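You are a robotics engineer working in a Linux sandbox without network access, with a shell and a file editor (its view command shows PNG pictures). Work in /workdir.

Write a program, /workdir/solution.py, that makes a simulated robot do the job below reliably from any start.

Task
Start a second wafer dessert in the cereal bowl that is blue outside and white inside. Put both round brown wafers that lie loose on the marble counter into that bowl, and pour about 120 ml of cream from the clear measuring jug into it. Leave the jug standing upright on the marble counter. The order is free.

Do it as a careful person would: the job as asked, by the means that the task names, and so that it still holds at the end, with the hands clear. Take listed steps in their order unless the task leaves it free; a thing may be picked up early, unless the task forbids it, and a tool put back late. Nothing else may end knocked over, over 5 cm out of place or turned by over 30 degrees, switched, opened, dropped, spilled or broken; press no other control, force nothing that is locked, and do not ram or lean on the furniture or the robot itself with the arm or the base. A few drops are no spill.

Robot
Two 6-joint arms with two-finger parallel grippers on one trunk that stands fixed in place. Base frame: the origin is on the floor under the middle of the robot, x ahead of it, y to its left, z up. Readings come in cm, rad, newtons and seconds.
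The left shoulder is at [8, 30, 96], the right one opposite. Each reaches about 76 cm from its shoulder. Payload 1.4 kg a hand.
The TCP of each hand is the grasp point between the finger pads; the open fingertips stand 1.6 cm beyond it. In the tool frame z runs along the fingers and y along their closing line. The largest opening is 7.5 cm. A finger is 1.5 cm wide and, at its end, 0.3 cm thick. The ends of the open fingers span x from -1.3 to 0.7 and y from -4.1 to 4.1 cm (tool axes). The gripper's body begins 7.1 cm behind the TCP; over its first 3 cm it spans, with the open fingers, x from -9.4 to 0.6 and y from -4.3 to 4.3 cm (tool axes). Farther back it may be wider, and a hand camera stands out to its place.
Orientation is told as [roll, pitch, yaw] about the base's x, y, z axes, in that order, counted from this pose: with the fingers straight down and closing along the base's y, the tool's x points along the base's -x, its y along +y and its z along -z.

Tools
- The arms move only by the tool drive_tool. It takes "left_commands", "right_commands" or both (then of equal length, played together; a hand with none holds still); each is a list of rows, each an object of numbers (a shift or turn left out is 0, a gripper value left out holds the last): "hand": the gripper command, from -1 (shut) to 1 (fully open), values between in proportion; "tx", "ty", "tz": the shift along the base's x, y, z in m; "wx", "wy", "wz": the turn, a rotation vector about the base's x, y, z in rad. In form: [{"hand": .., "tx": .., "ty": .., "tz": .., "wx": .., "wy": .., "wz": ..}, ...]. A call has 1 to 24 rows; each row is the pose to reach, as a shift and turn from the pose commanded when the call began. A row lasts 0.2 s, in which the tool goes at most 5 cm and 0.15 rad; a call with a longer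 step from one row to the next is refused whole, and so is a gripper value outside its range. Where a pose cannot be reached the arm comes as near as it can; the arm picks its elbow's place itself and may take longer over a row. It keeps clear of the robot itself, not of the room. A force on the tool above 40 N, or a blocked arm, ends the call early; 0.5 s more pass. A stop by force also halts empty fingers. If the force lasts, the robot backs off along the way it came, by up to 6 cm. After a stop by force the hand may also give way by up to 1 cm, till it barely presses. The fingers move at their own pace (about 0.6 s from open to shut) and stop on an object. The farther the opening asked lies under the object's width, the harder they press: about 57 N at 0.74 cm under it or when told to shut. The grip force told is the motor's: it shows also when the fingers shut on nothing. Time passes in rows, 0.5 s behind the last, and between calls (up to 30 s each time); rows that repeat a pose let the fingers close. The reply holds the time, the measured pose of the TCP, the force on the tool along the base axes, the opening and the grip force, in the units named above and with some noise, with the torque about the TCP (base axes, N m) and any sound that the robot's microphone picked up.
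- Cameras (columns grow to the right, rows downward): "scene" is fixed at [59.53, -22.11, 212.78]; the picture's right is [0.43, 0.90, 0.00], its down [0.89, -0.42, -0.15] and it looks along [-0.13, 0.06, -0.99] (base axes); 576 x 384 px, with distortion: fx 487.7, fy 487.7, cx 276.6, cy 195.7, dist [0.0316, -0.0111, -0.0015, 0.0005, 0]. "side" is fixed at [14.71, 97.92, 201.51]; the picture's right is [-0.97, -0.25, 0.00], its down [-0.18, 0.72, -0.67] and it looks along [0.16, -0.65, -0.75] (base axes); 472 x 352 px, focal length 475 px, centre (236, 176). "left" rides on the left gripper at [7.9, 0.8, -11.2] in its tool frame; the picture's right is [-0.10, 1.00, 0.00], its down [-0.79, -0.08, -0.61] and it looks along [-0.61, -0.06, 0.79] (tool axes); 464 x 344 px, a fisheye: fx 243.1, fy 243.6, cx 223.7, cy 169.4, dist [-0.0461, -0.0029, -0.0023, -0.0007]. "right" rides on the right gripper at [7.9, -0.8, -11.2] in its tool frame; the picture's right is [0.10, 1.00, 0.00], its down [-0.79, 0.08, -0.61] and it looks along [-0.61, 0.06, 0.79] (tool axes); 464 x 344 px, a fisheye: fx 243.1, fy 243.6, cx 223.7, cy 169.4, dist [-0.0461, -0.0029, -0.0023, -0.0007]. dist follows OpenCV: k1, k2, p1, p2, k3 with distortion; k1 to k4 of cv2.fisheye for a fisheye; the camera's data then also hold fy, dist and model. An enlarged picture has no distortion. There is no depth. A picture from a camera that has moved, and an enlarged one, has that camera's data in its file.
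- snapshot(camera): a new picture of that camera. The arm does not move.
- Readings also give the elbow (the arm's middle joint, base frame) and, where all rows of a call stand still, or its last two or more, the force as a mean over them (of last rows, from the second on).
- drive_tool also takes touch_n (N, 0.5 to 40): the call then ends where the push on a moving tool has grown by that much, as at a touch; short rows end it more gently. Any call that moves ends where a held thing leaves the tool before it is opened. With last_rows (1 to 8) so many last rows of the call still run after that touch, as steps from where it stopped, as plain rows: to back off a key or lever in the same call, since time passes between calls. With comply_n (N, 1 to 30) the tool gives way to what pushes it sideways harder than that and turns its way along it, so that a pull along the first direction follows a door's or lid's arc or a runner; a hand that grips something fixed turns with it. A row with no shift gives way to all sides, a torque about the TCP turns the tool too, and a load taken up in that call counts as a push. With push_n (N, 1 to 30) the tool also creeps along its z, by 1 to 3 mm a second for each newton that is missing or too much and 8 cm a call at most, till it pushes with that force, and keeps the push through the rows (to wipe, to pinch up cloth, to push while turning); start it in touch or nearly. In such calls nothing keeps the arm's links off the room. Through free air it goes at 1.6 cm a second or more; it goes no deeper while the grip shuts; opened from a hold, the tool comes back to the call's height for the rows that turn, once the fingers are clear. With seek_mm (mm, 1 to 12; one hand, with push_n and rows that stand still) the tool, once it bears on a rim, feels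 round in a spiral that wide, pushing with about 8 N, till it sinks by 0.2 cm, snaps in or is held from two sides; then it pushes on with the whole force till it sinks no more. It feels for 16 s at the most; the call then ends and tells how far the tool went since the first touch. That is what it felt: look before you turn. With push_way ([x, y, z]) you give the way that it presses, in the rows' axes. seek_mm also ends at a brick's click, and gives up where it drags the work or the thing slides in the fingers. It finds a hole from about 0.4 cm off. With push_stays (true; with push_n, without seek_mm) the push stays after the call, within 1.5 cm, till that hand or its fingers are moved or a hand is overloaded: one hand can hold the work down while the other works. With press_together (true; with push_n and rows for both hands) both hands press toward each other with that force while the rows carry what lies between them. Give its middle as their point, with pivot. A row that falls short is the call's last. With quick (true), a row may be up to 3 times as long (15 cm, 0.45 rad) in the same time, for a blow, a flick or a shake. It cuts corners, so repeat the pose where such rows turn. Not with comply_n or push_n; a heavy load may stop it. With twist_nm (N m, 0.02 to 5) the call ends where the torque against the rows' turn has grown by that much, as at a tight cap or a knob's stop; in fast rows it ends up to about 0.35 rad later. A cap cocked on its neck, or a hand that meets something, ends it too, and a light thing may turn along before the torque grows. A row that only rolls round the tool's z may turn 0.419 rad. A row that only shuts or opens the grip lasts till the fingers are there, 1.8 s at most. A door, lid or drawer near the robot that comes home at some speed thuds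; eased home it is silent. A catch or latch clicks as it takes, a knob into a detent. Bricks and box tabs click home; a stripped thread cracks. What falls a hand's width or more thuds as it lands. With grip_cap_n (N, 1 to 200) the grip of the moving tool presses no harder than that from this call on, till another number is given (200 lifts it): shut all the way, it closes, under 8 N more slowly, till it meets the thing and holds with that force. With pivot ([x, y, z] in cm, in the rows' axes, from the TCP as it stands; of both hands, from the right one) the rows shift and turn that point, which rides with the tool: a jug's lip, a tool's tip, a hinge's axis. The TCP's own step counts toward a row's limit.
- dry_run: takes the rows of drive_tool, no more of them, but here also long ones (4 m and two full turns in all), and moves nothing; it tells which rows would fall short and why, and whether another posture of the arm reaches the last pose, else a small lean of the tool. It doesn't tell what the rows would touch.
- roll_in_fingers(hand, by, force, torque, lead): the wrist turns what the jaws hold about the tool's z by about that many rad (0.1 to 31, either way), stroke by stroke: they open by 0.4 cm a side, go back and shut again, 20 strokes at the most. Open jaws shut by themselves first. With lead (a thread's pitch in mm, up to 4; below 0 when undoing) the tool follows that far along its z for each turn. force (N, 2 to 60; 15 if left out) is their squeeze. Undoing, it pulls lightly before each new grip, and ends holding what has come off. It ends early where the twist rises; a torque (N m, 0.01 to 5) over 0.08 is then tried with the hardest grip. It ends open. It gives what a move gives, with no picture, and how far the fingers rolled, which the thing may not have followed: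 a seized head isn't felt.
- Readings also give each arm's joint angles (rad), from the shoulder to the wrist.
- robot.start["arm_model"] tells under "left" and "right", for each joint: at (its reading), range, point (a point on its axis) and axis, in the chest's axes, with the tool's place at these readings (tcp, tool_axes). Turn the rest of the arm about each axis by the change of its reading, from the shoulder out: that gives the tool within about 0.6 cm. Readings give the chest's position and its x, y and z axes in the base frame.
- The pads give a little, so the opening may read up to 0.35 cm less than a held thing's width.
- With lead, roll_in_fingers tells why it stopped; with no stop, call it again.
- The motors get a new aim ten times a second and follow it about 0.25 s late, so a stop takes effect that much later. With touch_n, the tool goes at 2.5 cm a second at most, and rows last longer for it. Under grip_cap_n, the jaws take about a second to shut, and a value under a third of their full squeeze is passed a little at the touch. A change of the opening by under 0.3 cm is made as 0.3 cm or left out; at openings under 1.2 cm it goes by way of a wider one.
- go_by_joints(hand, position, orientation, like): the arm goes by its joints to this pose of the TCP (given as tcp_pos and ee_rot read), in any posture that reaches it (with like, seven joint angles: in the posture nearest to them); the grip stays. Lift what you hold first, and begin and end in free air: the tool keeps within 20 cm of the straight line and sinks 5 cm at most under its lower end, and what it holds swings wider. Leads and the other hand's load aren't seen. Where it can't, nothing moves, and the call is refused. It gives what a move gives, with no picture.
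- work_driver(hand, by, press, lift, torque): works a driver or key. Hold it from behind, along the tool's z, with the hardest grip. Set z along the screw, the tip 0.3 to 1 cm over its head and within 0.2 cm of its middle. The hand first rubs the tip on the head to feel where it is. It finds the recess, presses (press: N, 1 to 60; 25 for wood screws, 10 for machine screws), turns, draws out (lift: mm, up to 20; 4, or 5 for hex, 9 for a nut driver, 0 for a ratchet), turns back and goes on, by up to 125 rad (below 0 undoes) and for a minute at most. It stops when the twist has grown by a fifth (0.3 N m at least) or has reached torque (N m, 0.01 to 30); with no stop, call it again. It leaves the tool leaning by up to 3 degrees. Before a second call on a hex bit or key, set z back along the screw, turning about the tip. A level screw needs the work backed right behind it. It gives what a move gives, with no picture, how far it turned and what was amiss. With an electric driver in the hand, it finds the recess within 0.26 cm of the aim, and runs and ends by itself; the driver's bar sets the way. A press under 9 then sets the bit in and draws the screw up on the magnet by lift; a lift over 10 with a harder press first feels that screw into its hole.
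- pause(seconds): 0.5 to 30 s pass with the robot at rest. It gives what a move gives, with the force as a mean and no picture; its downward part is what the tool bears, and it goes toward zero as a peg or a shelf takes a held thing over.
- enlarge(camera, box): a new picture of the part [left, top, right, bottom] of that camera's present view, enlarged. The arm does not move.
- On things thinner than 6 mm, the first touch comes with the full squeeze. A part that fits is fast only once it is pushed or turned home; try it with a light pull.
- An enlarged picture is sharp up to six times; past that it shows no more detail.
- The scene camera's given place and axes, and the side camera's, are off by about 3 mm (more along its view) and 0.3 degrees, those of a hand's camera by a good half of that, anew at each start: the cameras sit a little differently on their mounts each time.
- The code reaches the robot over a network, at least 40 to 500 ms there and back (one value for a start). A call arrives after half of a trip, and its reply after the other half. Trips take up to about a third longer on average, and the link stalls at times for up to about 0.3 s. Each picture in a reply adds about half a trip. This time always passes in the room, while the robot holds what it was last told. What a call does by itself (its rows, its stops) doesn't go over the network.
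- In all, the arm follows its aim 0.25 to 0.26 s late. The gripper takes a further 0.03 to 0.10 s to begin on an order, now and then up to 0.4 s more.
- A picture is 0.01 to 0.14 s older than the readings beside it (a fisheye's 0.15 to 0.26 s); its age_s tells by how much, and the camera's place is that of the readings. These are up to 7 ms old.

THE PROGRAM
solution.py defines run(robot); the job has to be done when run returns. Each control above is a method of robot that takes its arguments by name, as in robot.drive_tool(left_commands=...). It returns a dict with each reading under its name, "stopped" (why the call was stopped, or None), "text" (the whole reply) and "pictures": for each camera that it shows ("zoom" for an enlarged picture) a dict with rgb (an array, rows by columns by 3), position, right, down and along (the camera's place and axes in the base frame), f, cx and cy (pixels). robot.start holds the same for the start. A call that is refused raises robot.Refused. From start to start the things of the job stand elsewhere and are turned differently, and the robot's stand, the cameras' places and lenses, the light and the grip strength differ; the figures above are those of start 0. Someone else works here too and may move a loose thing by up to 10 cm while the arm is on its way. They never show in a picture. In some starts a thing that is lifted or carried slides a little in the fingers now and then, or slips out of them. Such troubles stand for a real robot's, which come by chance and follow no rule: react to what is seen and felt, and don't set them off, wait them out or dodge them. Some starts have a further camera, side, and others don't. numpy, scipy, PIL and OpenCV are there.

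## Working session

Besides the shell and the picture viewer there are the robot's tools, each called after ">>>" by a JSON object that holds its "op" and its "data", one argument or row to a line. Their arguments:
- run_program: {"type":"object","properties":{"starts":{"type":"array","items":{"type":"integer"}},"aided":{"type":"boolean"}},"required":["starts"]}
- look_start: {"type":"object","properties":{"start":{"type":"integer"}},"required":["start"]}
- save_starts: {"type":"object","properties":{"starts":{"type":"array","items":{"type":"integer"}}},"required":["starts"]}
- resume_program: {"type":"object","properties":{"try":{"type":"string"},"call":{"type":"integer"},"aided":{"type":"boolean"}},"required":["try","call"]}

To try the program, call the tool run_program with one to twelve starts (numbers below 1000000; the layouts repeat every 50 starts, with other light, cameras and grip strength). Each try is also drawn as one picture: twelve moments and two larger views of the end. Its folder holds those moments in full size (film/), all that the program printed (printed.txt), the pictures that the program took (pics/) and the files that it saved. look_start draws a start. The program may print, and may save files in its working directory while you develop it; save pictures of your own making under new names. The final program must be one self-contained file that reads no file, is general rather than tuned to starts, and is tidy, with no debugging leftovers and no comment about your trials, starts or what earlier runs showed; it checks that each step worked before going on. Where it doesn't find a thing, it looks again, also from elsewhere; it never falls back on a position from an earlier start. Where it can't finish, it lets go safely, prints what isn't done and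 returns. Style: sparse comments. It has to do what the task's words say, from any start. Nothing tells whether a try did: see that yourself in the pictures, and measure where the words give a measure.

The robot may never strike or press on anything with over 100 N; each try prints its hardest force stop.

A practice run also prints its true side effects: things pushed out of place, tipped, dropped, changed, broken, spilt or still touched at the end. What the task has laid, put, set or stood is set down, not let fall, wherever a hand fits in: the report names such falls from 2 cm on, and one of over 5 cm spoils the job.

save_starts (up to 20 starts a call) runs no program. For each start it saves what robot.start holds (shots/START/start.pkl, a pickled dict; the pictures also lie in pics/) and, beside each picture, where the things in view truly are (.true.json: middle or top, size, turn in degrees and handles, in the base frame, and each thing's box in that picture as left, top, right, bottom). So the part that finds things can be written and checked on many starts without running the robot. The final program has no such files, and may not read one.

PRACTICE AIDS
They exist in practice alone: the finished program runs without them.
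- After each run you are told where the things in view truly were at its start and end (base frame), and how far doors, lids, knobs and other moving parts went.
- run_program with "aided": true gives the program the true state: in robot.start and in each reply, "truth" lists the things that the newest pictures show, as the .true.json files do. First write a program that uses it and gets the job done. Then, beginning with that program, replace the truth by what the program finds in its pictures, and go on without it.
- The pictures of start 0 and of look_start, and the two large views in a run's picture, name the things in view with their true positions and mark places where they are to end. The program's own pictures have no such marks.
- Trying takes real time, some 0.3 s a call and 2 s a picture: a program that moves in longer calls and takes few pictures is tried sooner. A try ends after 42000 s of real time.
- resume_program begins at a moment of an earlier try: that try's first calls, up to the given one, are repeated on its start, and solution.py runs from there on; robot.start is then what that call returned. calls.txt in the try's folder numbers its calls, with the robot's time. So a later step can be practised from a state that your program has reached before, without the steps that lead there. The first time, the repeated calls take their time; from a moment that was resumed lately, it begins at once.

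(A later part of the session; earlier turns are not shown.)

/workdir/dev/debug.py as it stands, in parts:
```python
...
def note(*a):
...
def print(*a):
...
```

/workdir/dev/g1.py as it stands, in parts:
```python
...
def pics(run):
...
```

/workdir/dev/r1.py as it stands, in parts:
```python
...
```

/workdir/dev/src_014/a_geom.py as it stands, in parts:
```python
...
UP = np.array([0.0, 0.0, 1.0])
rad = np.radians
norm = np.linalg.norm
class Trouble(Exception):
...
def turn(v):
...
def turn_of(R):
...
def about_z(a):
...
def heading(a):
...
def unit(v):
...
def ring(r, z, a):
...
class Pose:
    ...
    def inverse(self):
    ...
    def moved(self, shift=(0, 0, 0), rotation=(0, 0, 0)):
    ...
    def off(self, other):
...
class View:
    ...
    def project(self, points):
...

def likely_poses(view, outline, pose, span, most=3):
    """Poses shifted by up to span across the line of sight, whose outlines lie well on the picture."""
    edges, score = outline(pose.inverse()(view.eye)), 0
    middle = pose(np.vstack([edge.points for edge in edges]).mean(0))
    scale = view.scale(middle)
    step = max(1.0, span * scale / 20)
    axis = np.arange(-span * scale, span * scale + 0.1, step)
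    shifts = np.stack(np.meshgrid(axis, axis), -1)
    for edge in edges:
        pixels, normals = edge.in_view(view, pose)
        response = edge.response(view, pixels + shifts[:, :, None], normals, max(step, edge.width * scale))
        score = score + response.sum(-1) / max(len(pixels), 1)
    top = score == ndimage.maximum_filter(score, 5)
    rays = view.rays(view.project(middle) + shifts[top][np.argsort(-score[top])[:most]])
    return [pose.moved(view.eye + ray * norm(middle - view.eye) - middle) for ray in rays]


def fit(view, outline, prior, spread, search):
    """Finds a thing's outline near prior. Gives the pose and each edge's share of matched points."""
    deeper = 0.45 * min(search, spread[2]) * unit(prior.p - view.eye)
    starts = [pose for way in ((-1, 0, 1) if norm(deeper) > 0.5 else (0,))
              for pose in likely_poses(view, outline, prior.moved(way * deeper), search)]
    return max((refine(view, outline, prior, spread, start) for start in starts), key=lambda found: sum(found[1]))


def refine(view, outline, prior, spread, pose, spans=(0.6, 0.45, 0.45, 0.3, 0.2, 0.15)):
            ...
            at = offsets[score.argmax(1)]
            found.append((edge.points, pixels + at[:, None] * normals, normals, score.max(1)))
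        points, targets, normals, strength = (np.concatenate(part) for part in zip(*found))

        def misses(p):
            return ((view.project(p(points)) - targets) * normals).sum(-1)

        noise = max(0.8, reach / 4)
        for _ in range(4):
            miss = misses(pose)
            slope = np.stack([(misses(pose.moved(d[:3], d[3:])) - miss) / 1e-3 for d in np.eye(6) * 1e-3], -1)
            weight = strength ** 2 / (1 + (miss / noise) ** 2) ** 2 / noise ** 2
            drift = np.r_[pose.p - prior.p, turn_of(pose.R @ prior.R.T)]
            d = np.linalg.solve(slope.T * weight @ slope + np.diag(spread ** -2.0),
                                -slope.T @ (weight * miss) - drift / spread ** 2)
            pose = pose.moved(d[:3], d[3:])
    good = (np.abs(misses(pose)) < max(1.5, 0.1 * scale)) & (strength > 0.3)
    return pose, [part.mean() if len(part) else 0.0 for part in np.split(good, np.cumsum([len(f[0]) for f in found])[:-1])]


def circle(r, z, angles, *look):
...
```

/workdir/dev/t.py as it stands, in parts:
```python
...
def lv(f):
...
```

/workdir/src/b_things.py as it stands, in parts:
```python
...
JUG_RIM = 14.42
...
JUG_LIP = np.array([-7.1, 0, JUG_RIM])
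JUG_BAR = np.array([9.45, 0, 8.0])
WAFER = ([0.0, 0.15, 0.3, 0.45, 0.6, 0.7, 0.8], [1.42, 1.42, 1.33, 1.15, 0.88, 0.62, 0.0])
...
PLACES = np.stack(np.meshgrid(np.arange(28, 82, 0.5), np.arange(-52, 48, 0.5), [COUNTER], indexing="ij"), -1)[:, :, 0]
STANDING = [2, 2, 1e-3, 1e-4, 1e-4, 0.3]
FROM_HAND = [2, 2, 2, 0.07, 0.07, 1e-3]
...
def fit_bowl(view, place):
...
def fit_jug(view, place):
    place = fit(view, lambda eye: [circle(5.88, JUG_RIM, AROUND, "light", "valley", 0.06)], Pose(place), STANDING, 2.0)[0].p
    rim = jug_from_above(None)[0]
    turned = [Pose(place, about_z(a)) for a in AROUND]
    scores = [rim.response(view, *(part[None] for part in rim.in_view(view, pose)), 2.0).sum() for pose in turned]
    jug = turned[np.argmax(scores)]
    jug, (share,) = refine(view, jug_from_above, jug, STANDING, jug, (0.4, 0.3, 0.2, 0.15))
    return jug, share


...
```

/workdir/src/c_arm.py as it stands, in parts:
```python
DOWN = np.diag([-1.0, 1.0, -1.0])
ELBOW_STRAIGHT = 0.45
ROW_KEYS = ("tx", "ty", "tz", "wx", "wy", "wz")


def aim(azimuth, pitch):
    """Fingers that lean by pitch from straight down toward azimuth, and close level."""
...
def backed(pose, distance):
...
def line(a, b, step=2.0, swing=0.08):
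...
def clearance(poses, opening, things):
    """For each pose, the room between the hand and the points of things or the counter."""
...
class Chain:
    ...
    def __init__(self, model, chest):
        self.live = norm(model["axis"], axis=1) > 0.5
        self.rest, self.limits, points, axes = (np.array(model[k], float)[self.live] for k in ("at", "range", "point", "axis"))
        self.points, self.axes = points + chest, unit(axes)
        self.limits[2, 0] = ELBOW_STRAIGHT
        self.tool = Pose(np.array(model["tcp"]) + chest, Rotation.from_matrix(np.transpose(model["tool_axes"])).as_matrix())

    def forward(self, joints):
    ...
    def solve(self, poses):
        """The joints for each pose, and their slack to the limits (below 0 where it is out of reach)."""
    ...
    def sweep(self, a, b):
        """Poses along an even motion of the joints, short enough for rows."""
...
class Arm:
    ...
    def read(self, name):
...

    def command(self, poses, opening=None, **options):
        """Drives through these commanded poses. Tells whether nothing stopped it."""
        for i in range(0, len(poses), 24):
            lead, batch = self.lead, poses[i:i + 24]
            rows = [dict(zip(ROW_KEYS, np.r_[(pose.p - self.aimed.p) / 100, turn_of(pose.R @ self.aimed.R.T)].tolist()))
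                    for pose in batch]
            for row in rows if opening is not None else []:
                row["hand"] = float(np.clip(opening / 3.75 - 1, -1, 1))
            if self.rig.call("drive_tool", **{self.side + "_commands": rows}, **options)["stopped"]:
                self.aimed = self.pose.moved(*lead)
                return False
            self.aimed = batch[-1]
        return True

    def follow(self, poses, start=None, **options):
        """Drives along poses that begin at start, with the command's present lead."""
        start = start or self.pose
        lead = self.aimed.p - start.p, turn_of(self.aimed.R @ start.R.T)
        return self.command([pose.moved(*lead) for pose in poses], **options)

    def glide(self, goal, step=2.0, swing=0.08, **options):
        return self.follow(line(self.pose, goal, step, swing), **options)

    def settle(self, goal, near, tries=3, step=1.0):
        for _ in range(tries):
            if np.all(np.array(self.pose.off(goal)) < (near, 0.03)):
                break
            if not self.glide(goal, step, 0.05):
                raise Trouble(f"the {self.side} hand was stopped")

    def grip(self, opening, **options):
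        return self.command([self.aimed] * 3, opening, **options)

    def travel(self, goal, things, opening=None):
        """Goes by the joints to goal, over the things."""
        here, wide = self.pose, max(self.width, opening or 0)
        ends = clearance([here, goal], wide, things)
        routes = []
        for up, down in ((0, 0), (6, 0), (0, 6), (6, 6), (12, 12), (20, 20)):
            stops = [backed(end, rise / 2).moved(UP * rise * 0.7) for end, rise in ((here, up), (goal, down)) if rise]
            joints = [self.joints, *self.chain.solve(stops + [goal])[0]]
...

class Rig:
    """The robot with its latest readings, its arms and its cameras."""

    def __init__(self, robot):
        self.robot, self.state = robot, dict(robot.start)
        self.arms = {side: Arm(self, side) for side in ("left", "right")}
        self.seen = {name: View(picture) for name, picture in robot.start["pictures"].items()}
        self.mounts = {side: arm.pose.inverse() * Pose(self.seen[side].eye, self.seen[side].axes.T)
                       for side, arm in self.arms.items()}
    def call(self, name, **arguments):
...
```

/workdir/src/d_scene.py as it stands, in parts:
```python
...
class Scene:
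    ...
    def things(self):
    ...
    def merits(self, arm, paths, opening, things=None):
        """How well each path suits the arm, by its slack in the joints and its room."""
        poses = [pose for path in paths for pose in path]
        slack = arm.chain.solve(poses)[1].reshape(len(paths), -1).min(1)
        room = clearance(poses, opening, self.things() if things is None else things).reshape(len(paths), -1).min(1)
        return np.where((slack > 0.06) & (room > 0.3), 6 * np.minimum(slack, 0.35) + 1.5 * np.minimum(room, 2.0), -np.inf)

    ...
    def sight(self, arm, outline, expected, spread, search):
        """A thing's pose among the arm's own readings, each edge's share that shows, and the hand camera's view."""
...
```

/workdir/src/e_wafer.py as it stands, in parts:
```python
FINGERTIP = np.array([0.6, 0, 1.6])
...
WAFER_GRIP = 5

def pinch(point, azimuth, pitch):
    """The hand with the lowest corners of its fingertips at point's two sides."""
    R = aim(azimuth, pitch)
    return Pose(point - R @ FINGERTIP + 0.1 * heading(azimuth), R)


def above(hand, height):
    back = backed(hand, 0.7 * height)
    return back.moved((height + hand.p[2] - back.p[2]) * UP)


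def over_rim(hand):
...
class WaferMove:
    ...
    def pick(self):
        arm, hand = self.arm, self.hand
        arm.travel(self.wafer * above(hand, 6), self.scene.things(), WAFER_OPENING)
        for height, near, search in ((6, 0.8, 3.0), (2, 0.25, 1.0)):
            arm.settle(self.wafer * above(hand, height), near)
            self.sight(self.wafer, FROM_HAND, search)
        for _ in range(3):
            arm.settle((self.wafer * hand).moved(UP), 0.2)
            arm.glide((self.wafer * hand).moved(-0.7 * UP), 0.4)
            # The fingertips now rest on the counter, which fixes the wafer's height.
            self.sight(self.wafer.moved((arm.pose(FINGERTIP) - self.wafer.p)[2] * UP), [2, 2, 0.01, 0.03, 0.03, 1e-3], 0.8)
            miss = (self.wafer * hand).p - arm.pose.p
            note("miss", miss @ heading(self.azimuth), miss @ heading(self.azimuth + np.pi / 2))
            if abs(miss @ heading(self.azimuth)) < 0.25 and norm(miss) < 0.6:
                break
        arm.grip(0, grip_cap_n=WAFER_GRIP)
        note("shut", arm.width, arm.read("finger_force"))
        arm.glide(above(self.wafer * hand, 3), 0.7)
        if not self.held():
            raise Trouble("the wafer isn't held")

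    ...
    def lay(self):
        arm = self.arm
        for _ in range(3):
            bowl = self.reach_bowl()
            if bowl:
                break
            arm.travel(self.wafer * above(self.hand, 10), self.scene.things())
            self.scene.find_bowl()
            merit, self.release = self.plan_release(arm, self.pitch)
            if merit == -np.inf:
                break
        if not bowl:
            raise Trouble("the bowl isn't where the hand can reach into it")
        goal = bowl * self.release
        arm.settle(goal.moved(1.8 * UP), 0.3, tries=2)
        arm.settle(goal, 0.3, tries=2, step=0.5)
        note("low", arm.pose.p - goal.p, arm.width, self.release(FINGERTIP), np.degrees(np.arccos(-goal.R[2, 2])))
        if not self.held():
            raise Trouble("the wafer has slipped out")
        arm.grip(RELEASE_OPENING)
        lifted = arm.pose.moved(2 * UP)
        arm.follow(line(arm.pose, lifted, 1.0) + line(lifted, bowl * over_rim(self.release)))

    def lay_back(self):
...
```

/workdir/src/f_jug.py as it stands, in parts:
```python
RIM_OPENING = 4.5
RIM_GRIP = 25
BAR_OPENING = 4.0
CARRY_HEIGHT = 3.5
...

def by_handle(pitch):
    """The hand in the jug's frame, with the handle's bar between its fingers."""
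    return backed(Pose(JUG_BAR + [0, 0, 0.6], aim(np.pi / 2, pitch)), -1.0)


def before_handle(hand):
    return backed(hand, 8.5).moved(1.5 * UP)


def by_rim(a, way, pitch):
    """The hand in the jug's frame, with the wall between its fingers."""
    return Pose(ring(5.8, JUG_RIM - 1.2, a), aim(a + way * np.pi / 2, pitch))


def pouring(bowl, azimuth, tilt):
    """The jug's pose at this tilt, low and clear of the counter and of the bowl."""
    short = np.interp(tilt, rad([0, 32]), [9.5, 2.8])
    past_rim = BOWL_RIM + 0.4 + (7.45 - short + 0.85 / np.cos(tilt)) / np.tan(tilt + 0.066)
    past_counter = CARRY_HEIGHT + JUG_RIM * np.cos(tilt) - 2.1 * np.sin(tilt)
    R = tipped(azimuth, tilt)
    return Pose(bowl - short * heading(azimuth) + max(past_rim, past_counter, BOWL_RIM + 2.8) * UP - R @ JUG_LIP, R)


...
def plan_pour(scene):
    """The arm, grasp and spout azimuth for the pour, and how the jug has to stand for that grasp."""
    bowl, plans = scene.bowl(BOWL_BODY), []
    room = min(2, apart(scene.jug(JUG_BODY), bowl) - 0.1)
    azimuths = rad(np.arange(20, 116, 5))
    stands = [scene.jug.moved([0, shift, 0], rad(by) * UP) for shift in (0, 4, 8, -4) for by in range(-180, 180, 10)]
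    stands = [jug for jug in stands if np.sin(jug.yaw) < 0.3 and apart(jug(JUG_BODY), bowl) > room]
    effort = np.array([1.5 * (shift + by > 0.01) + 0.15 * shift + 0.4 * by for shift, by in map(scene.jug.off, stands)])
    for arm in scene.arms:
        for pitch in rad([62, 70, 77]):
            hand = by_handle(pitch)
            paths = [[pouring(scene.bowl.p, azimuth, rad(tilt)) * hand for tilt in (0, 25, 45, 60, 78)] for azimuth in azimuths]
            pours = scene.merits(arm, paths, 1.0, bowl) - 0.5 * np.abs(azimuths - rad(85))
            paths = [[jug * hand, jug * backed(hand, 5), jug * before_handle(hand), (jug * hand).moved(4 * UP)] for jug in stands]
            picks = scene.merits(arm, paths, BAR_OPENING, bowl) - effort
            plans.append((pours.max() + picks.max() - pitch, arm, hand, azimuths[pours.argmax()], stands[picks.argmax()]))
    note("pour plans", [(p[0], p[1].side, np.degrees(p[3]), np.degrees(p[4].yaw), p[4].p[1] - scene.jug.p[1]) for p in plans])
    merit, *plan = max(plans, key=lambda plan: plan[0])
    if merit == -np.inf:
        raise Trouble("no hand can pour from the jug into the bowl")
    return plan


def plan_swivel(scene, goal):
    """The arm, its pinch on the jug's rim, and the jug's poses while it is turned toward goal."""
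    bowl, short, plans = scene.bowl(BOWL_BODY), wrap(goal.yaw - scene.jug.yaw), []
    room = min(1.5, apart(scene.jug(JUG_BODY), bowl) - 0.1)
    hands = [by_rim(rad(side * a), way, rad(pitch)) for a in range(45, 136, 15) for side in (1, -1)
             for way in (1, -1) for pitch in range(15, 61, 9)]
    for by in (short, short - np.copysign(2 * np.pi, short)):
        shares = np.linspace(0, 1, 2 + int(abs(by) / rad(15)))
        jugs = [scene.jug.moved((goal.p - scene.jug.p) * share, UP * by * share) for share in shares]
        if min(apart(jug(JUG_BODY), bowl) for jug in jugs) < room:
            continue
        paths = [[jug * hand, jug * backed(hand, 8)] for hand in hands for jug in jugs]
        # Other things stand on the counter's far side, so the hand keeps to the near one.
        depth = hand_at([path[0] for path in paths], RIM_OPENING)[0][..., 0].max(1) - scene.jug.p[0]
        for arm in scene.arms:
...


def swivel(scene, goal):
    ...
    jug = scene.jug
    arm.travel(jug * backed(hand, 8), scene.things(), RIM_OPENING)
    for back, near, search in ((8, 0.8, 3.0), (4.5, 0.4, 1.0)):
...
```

```bash
cd /workdir; cp -r src dev/src_016; python3 - <<'E'
import re
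def sub(f,a,b):
    s=open(f).read(); assert s.count(a)==1,(f,a,s.count(a)); open(f,'w').write(s.replace(a,b))
f='src/a_geom.py'
sub(f,'''def likely_poses(view, outline, pose, span, most=3):
    """Poses shifted by up to span across the line of sight, whose outlines lie well on the picture."""''',
'''def likely_poses(view, outline, pose, span, swings):
    """Poses shifted across the line of sight, or swung about the eye, whose outlines lie well on the picture."""''')
sub(f,'''    rays = view.rays(view.project(middle) + shifts[top][np.argsort(-score[top])[:most]])
    return [pose.moved(view.eye + ray * norm(middle - view.eye) - middle) for ray in rays]
''','''    rays, sight = view.rays(view.project(middle) + shifts[top][np.argsort(-score[top])[:3]]), middle - view.eye
    return [Pose(view.eye + ray * norm(sight), turn(swing * np.cross(unit(sight), ray))) * pose.moved(-middle)
            for ray in rays for swing in swings]
''')
sub(f,'''    starts = [pose for way in ((-1, 0, 1) if norm(deeper) > 0.5 else (0,))
              for pose in likely_poses(view, outline, prior.moved(way * deeper), search)]
''','''    ways, swings = ((-1, 0, 1), (0, 1)) if norm(deeper) > 0.5 else ((0,), (0,))
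    starts = [prior] + [pose for way in ways for pose in likely_poses(view, outline, prior.moved(way * deeper), search, swings)]
''')
f='src/b_things.py'
sub(f,'STANDING = [2, 2, 1e-3, 1e-4, 1e-4, 0.3]','STANDING = [2, 2, 1e-3, 1e-4, 1e-4, 1e-3]')
sub(f,'''    jug, (share,) = refine(view, jug_from_above, jug, STANDING, jug, (0.4, 0.3, 0.2, 0.15))''','''    jug, (share,) = refine(view, jug_from_above, jug, STANDING[:5] + [0.06], jug, (0.4, 0.3, 0.2, 0.15))''')
E
cd dev; time python3 r1.py; python3 - <<'E'
from g1 import *
P=pics('014_start1')
rng=np.random.default_rng(0)
for n in (285,288,367):
    v=lv(P[n]); o=[]
    for k in range(25):
        place=np.array([60.52,-.66,90])+np.r_[rng.normal(0,.03 if k<12 else .8,2),0]
        b,s=fit_bowl(v,place); o.append(s)
    print(n,np.array(o))
E
```

```text
014_start4 83 [-0.68 -0.6  -2.43] [-1.75  4.86 -0.  ] [0.83 0.94] [19.   11.46 19.96]
014_start4 87 [-0.68 -0.3  -2.12] [-1.69  5.18 -0.  ] [0.69 0.97] [16.46  9.15 15.24]
013_start6 57 [0.37 1.37 1.23] [ 2.7  -0.43  0.  ] [0.96 1.  ] [-10.86  16.96  14.44]
013_start6 73 [1.35 1.03 1.56] [ 2.7  -4.68  0.  ] [0.74 0.94] [12.34 15.44 18.08]
014_start0 74 [ 0.28 -0.07  0.13] [-1.87 -1.38  0.01] [0.83 0.97] [-17.64 -11.97  19.14]
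014_start0 76 [0.59 0.19 0.15] [-1.37 -1.43  0.  ] [0.77 0.97] [-15.5  -11.38  17.28]
285 [0.9  0.9  0.9  0.89 0.9  0.9  0.89 0.89 0.9  0.92 0.89 0.9  0.9  0.89 0.89 0.89 0.9  0.89 0.89 0.9  0.89 0.89 0.9  0.89 0.89]
288 [0.88 0.88 0.88 0.88 0.88 0.88 0.88 0.88 0.88 0.88 0.88 0.88 0.88 0.88 0.88 0.89 0.88 0.88 0.88 0.88 0.88 0.89 0.88 0.88 0.89]
367 [0.81 0.81 0.81 0.81 0.81 0.81 0.81 0.81 0.81 0.81 0.81 0.81 0.81 0.81 0.81 0.81 0.81 0.81 0.81 0.81 0.81 0.81 0.81 0.81 0.81]
real	0m2.737s
user	0m2.793s
sys	0m0.108s
```

View /workdir/dev/m1.png

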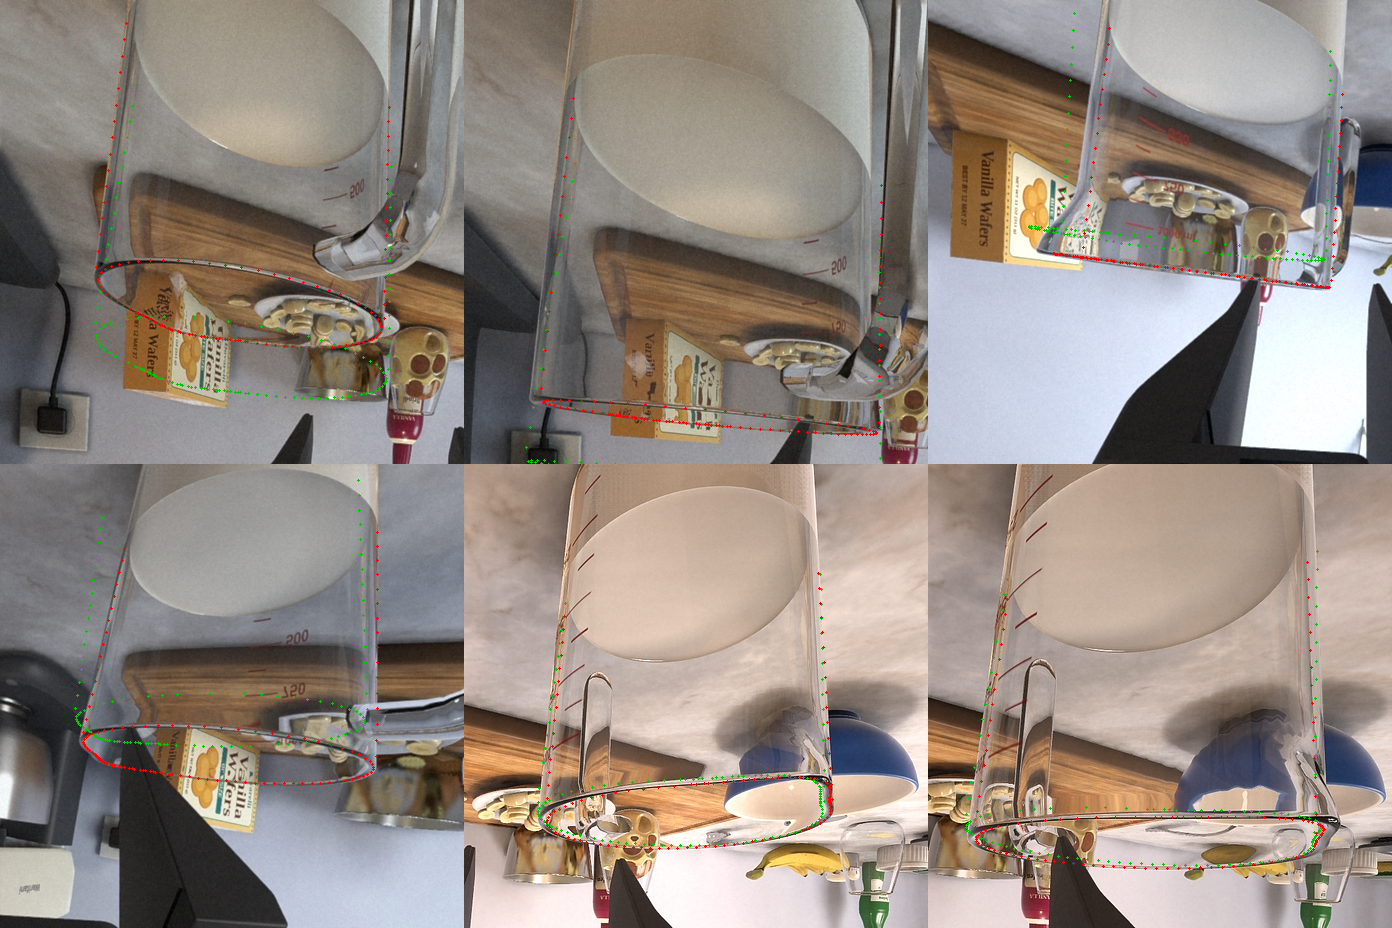

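```bash
cd /workdir; cat > dev/ed.py <<'E'
def sub(f,a,b):
    f='/workdir/src/'+f; s=open(f).read(); assert s.count(a)==1,(f,a,s.count(a)); open(f,'w').write(s.replace(a,b))
def between(f,a,b,new):
    f='/workdir/src/'+f; s=open(f).read(); assert s.count(a)==1,(f,a,s.count(a)); i=s.index(a); j=s.index(b,i) if b else len(s); open(f,'w').write(s[:i]+new+s[j:])
E
cd dev; python3 - <<'E'
from ed import *
f='c_arm.py'
sub(f,'''ELBOW_STRAIGHT = 0.45
''','''ELBOW_STRAIGHT = 0.45
JOINT_MARGIN = 0.07
''')
sub(f,'''        self.limits[2, 0] = ELBOW_STRAIGHT
''','''        self.limits[2, 0] = ELBOW_STRAIGHT
        self.limits += [JOINT_MARGIN, -JOINT_MARGIN]
''')
between(f,'    def command(self','class Rig:','''    def command(self, poses, opening=None, **options):
        """Drives through these commanded poses. Tells whether the arm could reach them all."""
        for i in range(0, len(poses), 24):
            lead, batch = self.lead, poses[i:i + 24]
            rows = [dict(zip(ROW_KEYS, np.r_[(pose.p - self.aimed.p) / 100, turn_of(pose.R @ self.aimed.R.T)].tolist()))
                    for pose in batch]
            for row in rows if opening is not None else []:
                row["hand"] = float(np.clip(opening / 3.75 - 1, -1, 1))
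            reply = self.rig.call("drive_tool", **{self.side + "_commands": rows}, **options)
            if reply["stopped"]:
                self.aimed = self.pose
                raise Trouble(f"the {self.side} hand was stopped ({reply['stopped']})")
            if "out of reach" in reply["text"]:
                self.aimed = self.pose.moved(*lead)
                return False
            self.aimed = batch[-1]
        return True

    def follow(self, poses, start=None, **options):
        """Drives along poses that begin at start, with the command's present lead."""
        start = start or self.pose
        lead = self.aimed.p - start.p, turn_of(self.aimed.R @ start.R.T)
        return self.command([pose.moved(*lead) for pose in poses], **options)

    def glide(self, *goals, step=2.0, swing=0.08):
        return self.follow([pose for a, b in zip((self.pose,) + goals, goals) for pose in line(a, b, step, swing)])

    def settle(self, goal, near, tries=3, step=1.0):
        for _ in range(tries):
            if np.all(np.array(self.pose.off(goal)) < (near, 0.03)):
                break
            self.glide(goal, step=step, swing=0.05)
        if self.pose.off(goal)[0] > near + 1.5:
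            raise Trouble(f"the {self.side} hand doesn't get to its place")

    def grip(self, opening, **options):
        self.command([self.aimed] * 3, opening, **options)

    def route(self, goal, things, opening):
        here, routes = self.pose, []
        ends = clearance([here, goal], opening, things)
        for up, down in ((0, 0), (6, 0), (0, 6), (6, 6), (12, 12), (20, 20)):
            stops = [backed(end, rise / 2).moved(UP * rise * 0.7) for end, rise in ((here, up), (goal, down)) if rise]
            joints = [self.joints, *self.chain.solve(stops + [goal])[0]]
            poses = [pose for a, b in zip(joints, joints[1:]) for pose in self.chain.sweep(a, b)]
            from_ends = np.array([[norm(pose.p - end.p) for end in (here, goal)] for pose in poses])
            needed = np.minimum(3.0, (ends - 0.5 + 0.2 * from_ends).min(1))
            routes.append((min(0, (clearance(poses, opening, things) - needed).min()), -len(poses), poses))
        lack, _, poses = max(routes, key=lambda route: route[:2])
        if lack < -1.5:
            raise Trouble(f"the {self.side} hand has no free way")
        return poses

    def travel(self, goal, things, opening=None):
        """Goes by the joints to goal, over the things."""
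        for _ in range(4):
            poses = self.route(goal, things, max(self.width, opening or 0))
            self.follow(poses, self.chain.poses(self.joints[None])[0], opening=opening)
            if np.all(np.array(self.pose.off(poses[-1])) < (3.5, 0.2)):
                return
        raise Trouble(f"the {self.side} hand doesn't get to its place")


''')
f='d_scene.py'
sub(f,'np.where((slack > 0.06) & (room > 0.3), 6 * np.minimum(slack, 0.35)','np.where((slack > 0.0) & (room > 0.3), 6 * np.minimum(slack, 0.28)')

f='e_wafer.py'
between(f,'def pinch(','def above(','''def pinch(point, azimuth, pitch):
    """The hand with the low corners of its fingertips at the two sides of a wafer on point."""
    R = aim(azimuth, pitch)
    return Pose(point - R @ FINGERTIP - min(0.35, 0.13 / np.tan(pitch)) * heading(azimuth), R)


''')
between(f,'        for _ in range(3):\n            arm.settle((self.wafer * hand).moved(UP)','        if not self.held():\n            raise Trouble("the wafer isn\'t held")','''        for _ in range(4):
            arm.settle((self.wafer * hand).moved(UP), 0.2)
            arm.glide((self.wafer * hand).moved(-0.6 * UP), step=0.4)
            self.sight(self.wafer, [2, 2, 0.3, 0.03, 0.03, 1e-3], 0.8)
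            ahead, aside, up = ((self.wafer * hand).p - arm.pose.p) @ about_z(self.azimuth)
            note("miss", ahead, aside, up)
            if abs(ahead) < 0.2 and abs(aside) < 0.6 and up > -0.15:
                break
        arm.grip(0, grip_cap_n=WAFER_GRIP)
        note("shut", arm.width, arm.read("finger_force"))
        arm.glide(above(self.wafer * hand, 3), step=0.7)
''')
sub(f,'''        lifted = arm.pose.moved(2 * UP)
        arm.follow(line(arm.pose, lifted, 1.0) + line(lifted, bowl * over_rim(self.release)))
''','''        arm.glide(arm.pose.moved(2 * UP), bowl * over_rim(self.release), step=1.2)
''')

f='f_jug.py'
sub(f,'BAR_OPENING = 4.0','BAR_OPENING = 3.6')
between(f,'def by_handle','def pouring','''def by_handle(pitch):
    """The hand in the jug's frame, with the handle's bar between its fingertips."""
    y, z = (np.interp(pitch, rad([62, 70, 77]), part) for part in ([-0.8, -0.4, -0.1], [7.3, 7.4, 8.0]))
    return Pose([JUG_BAR, y, z], aim(np.pi / 2, pitch))


def before_handle(hand):
    return backed(hand, 7.0).moved(2.5 * UP)


def by_rim(a, way, pitch):
    """The hand in the jug's frame, with the wall between its fingertips."""
    return Pose(ring(5.8, JUG_RIM - 0.4, a), aim(a + way * np.pi / 2, pitch))


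def over_jug(hand):
    return backed(hand, 5).moved(4 * UP)


''')
sub(f,'jug * backed(hand, 5), jug * before_handle(hand)','jug * backed(hand, 4), jug * before_handle(hand)')
sub(f,'paths = [[jug * hand, jug * backed(hand, 8)] for','paths = [[jug * hand, jug * over_jug(hand)] for')
between(f,'    arm.travel(jug * backed(hand, 8)',None,'''    arm.travel(jug * over_jug(hand), scene.things(), RIM_OPENING)
    for hover, near, search in ((over_jug(hand), 0.8, 3.0), (hand.moved(3.2 * UP), 0.4, 1.2)):
        arm.settle(jug * hover, near)
        jug, shares, _ = scene.sight(arm, jug_top, jug, FROM_HAND, search)
        if np.mean(shares) < 0.45:
            raise Trouble("the jug isn't where it was seen")
    try:
        for height in (2.4, 1.0, 0):
            arm.settle(jug * hand.moved(height * UP), 0.35, tries=2)
        slack = arm.lead
        arm.grip(0, grip_cap_n=RIM_GRIP)
        note("rim", arm.width, arm.read("finger_force"))
        held = scene.jug.inverse() * arm.pose
        way = [pose for a, b in zip(jugs, jugs[1:]) for pose in line(a * held, b * held, 0.7, 0.07)]
        for i in range(0, len(way), 6):
            if not 0.1 < arm.width < 1.5:
                raise Trouble("the jug's rim isn't held")
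            reached = arm.follow(way[i:i + 6])
            note("stroke", arm.pose.p - way[i:i + 6][-1].p, np.degrees(turn_of(arm.pose.R @ way[i:i + 6][-1].R.T)), arm.width, arm.lead)
            scene.jug = arm.pose * held.inverse()
            if not reached:
                break
        arm.command(line(arm.aimed, arm.pose.moved(*slack), 0.5, 0.04))
    finally:
        arm.grip(RIM_OPENING)
        arm.glide(arm.pose.moved(3.5 * UP), over_jug(arm.pose), step=1.2)
''')
sub('b_things.py','JUG_BAR = np.array([9.45, 0, 8.0])','JUG_BAR = 9.45')
E
grep -n 'JUG_BAR' /workdir/src/*.py
```

```text
/workdir/src/b_things.py:12:JUG_BAR = 9.45
/workdir/src/f_jug.py:13:    return Pose([JUG_BAR, y, z], aim(np.pi / 2, pitch))
```

```bash
cd /workdir; for r in 014_start1 014_start2 014_start4 013_start6; do echo == $r; grep -n 'TRUE cereal bowl' runs/$r/printed.txt | cut -c1-150; done; sed -n 1,60p runs/014_start2/printed.txt | cut -c1-170; grep -n 'TRUE cereal bowl' -B6 -A6 runs/014_start1/printed.txt | sed -n 10,40p | cut -c1-170
```

```text
== 014_start1
3:#1 t2       TRUE cereal bowl [58.50 -6.40 93.40] yaw -94.00 tilt 0
9:#9 t19       TRUE cereal bowl [60.20 -1.80 93.40] yaw -94.00 tilt 0
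10:#10 t20       TRUE cereal bowl [60.70 -0.50 93.40] yaw -94.00 tilt 0
== 014_start2
3:#1 t1       TRUE cereal bowl [49.10 1.60 93.40] yaw -176.00 tilt 0
== 014_start4
3:#1 t2       TRUE cereal bowl [66.70 10.60 93.40] yaw 171.00 tilt 0
== 013_start6
3:#1 t2       TRUE cereal bowl [69.30 9.80 93.40] yaw 87.00 tilt 0
#1 t1       TRUE vanilla wafer [42.30 25.70 90.40] yaw 142.00 tilt 0
#1 t1       TRUE vanilla wafer [37.60 -6.00 90.40] yaw 167.00 tilt 0
#1 t1       TRUE cereal bowl [49.10 1.60 93.40] yaw -176.00 tilt 0
#1 t1       TRUE measuring jug [47.90 -22.50 97.20] yaw -95.00 tilt 0
#6 t6 locate scene fit_bowl [48.96  1.53 90.  ] 2.75 1.00
#7 t6 locate scene fit_jug [ 47.83 -21.13  90.  ] -95.94 0.96
#7 t6 survey [[42.  25.5 90. ] [37.5 -6.  90. ]] 0.00
#7 t6 plan [[8.84 left -50.00 15.00] [4.16 right 60.00 48.00]]
#9 t13 sight wafer_outline [42.43 25.58 89.99] [ 0.43  0.08 -0.01] [ 3.93  1.05 -0.  ] [1. 1.]
#12 t15 sight wafer_outline [42.36 25.76 90.18] [-0.07  0.18  0.19] [0.55 0.51 0.  ] [1. 1.]
#15 t18 sight wafer_outline [42.38 25.59 90.03] [ 0.02 -0.17  0.  ] [-0.36 -0.57 -0.  ] [1. 1.]
#15 t18 miss 0.04 -0.13
#16 t20 shut 2.68 8.8
#17 t22       TRUE vanilla wafer [41.30 25.90 91.70] yaw 142.00 tilt 2
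#18 t25       TRUE vanilla wafer [46.40 4.10 98.50] yaw 147.00 tilt 13
#19 t25 sight bowl_from_aside [49.5   1.39 89.97] [ 0.54 -0.15 -0.03] [ 1.75 -2.34  0.  ] [1.  0.7 1. ]
#21 t26 sight bowl_from_aside [49.48  1.4  90.22] [-0.01  0.01  0.26] [0.18 0.12 0.  ] [1.   0.63 1.  ]
#22 t28       TRUE vanilla wafer [47.80 2.80 94.70] yaw 146.00 tilt 14
#23 t29       TRUE vanilla wafer [47.80 2.70 93.20] yaw 147.00 tilt 13
#23 t29       TRUE vanilla wafer [37.60 -6.00 90.40] yaw 167.00 tilt 0
#24 t31       TRUE vanilla wafer [48.00 2.80 91.70] yaw 147.00 tilt 13
#24 t31 low [ 0.1  -0.12  0.15] 2.68 [-1.06  1.06  1.19] 25.36
#25 t32       TRUE vanilla wafer [48.00 2.70 91.20] yaw 147.00 tilt 0
#29 t39 locate scene fit_bowl [48.96  1.53 90.  ] -0.55 1.00
#30 t39 locate scene fit_jug [ 47.83 -21.13  90.  ] -95.94 0.96
#30 t39 survey [[37.5 -6.  90. ]] 1.05
#30 t39 plan [[7.45 left -10.00 25.00] [7.78 right 20.00 15.00]]
#32 t48 sight wafer_outline [38.18 -6.54 89.56] [ 0.68 -0.54 -0.44] [-0.16 -2.41  0.  ] [1. 1.]
#35 t50 sight wafer_outline [38.17 -6.48 89.75] [-0.01  0.06  0.19] [-0.26 -0.57 -0.  ] [1. 1.]
#39 t53 sight wafer_outline [38.1  -6.38 89.79] [-0.07  0.1  -0.  ] [-0.1   0.34 -0.  ] [1. 1.]
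#39 t53 miss -0.16 0.08
#40 t58       TRUE vanilla wafer [36.70 -6.20 90.40] yaw 152.00 tilt 0
#40 t58 shut 0.00 2.3
#41 t59       TRUE vanilla wafer [36.10 -6.40 90.40] yaw 151.00 tilt 0
Trying again, as the wafer isn't held.
#46 t67 locate scene fit_bowl [48.96  1.53 90.  ] 6.26 1.00
#47 t67 locate scene fit_jug [ 47.83 -21.13  90.  ] -95.92 0.96
#47 t67 survey [[36.  -6.5 90. ]] 1.05
#47 t67 plan [[7.76 left -70.00 20.00] [7.78 right 0.00 15.00]]
#49 t75 sight wafer_outline [36.7  -7.2  89.59] [ 0.7  -0.7  -0.41] [-0.91 -2.25  0.  ] [1. 1.]
#52 t77 sight wafer_outline [36.63 -7.05 89.74] [-0.07  0.14  0.14] [-0.78 -0.64 -0.  ] [1. 1.]
#57 t81 sight wafer_outline [36.51 -6.84 89.83] [-0.12  0.21 -0.  ] [0.15 0.24 0.  ] [1. 1.]
#57 t81 miss -0.37 0.06
#61 t85 sight wafer_outline [36.49 -6.83 89.83] [-0.02  0.01 -0.  ] [0.12 0.15 0.  ] [1. 1.]
#61 t85 miss -0.22 -0.27
#62 t88       TRUE vanilla wafer [35.80 -6.30 90.40] yaw 144.00 tilt 0
#62 t88 shut 2.18 4.9
#63 t89       TRUE vanilla wafer [34.60 -6.60 92.00] yaw 144.00 tilt 2
#64 t92       TRUE vanilla wafer [48.00 2.70 91.20] yaw 147.00 tilt 0
#64 t92       TRUE vanilla wafer [47.00 2.40 100.30] yaw 139.00 tilt 33
#65 t92 sight bowl_from_aside [49.38  0.97 89.68] [ 0.42 -0.56 -0.32] [-0.91  0.73  0.  ] [1. 1. 1.]
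#66 t94       TRUE vanilla wafer [47.50 1.70 98.40] yaw 140.00 tilt 31
#67 t94 sight bowl_from_aside [49.28  0.93 89.66] [-0.09 -0.05 -0.02] [-0.22  0.26  0.  ] [0.97 0.9  1.  ]
#68 t96       TRUE vanilla wafer [50.40 1.30 93.10] yaw 140.00 tilt 30
#69 t97       TRUE vanilla wafer [50.50 1.30 91.90] yaw 140.00 tilt 30
#69 t97 low [ 0.05 -0.05  0.25] 2.18 [2.5  0.   1.75] 49.02
#70 t99       TRUE vanilla wafer [48.00 2.70 91.20] yaw 147.00 tilt 0
#70 t99       TRUE vanilla wafer [50.60 1.30 91.20] yaw 144.00 tilt 0
#75 t107 locate scene fit_bowl [48.96  1.53 90.  ] 5.94 1.00
#76 t107 locate scene fit_jug [ 47.84 -21.13  90.  ] -95.84 0.96
10:#10 t20       TRUE cereal bowl [60.70 -0.50 93.40] yaw -94.00 tilt 0
11-#11 t20 sight wafer_outline [ 47.01 -11.54  90.11] [ 0.51 -0.04  0.11] [-3.28  0.74 -0.  ] [1. 1.]
12-#13 t22 sight wafer_outline [ 46.94 -11.47  90.15] [-0.06  0.07  0.03] [-0.41  0.14  0.  ] [1. 1.]
13-#18 t27 sight wafer_outline [ 46.87 -11.29  90.14] [-0.07  0.18  0.  ] [-0.01 -0.33  0.  ] [1. 1.]
14-#18 t27 miss -0.25 0.17
15-#19 t32       TRUE vanilla wafer [45.60 -11.20 90.40] yaw -64.00 tilt 0
16-#19 t32 shut 0.00 0.1
```

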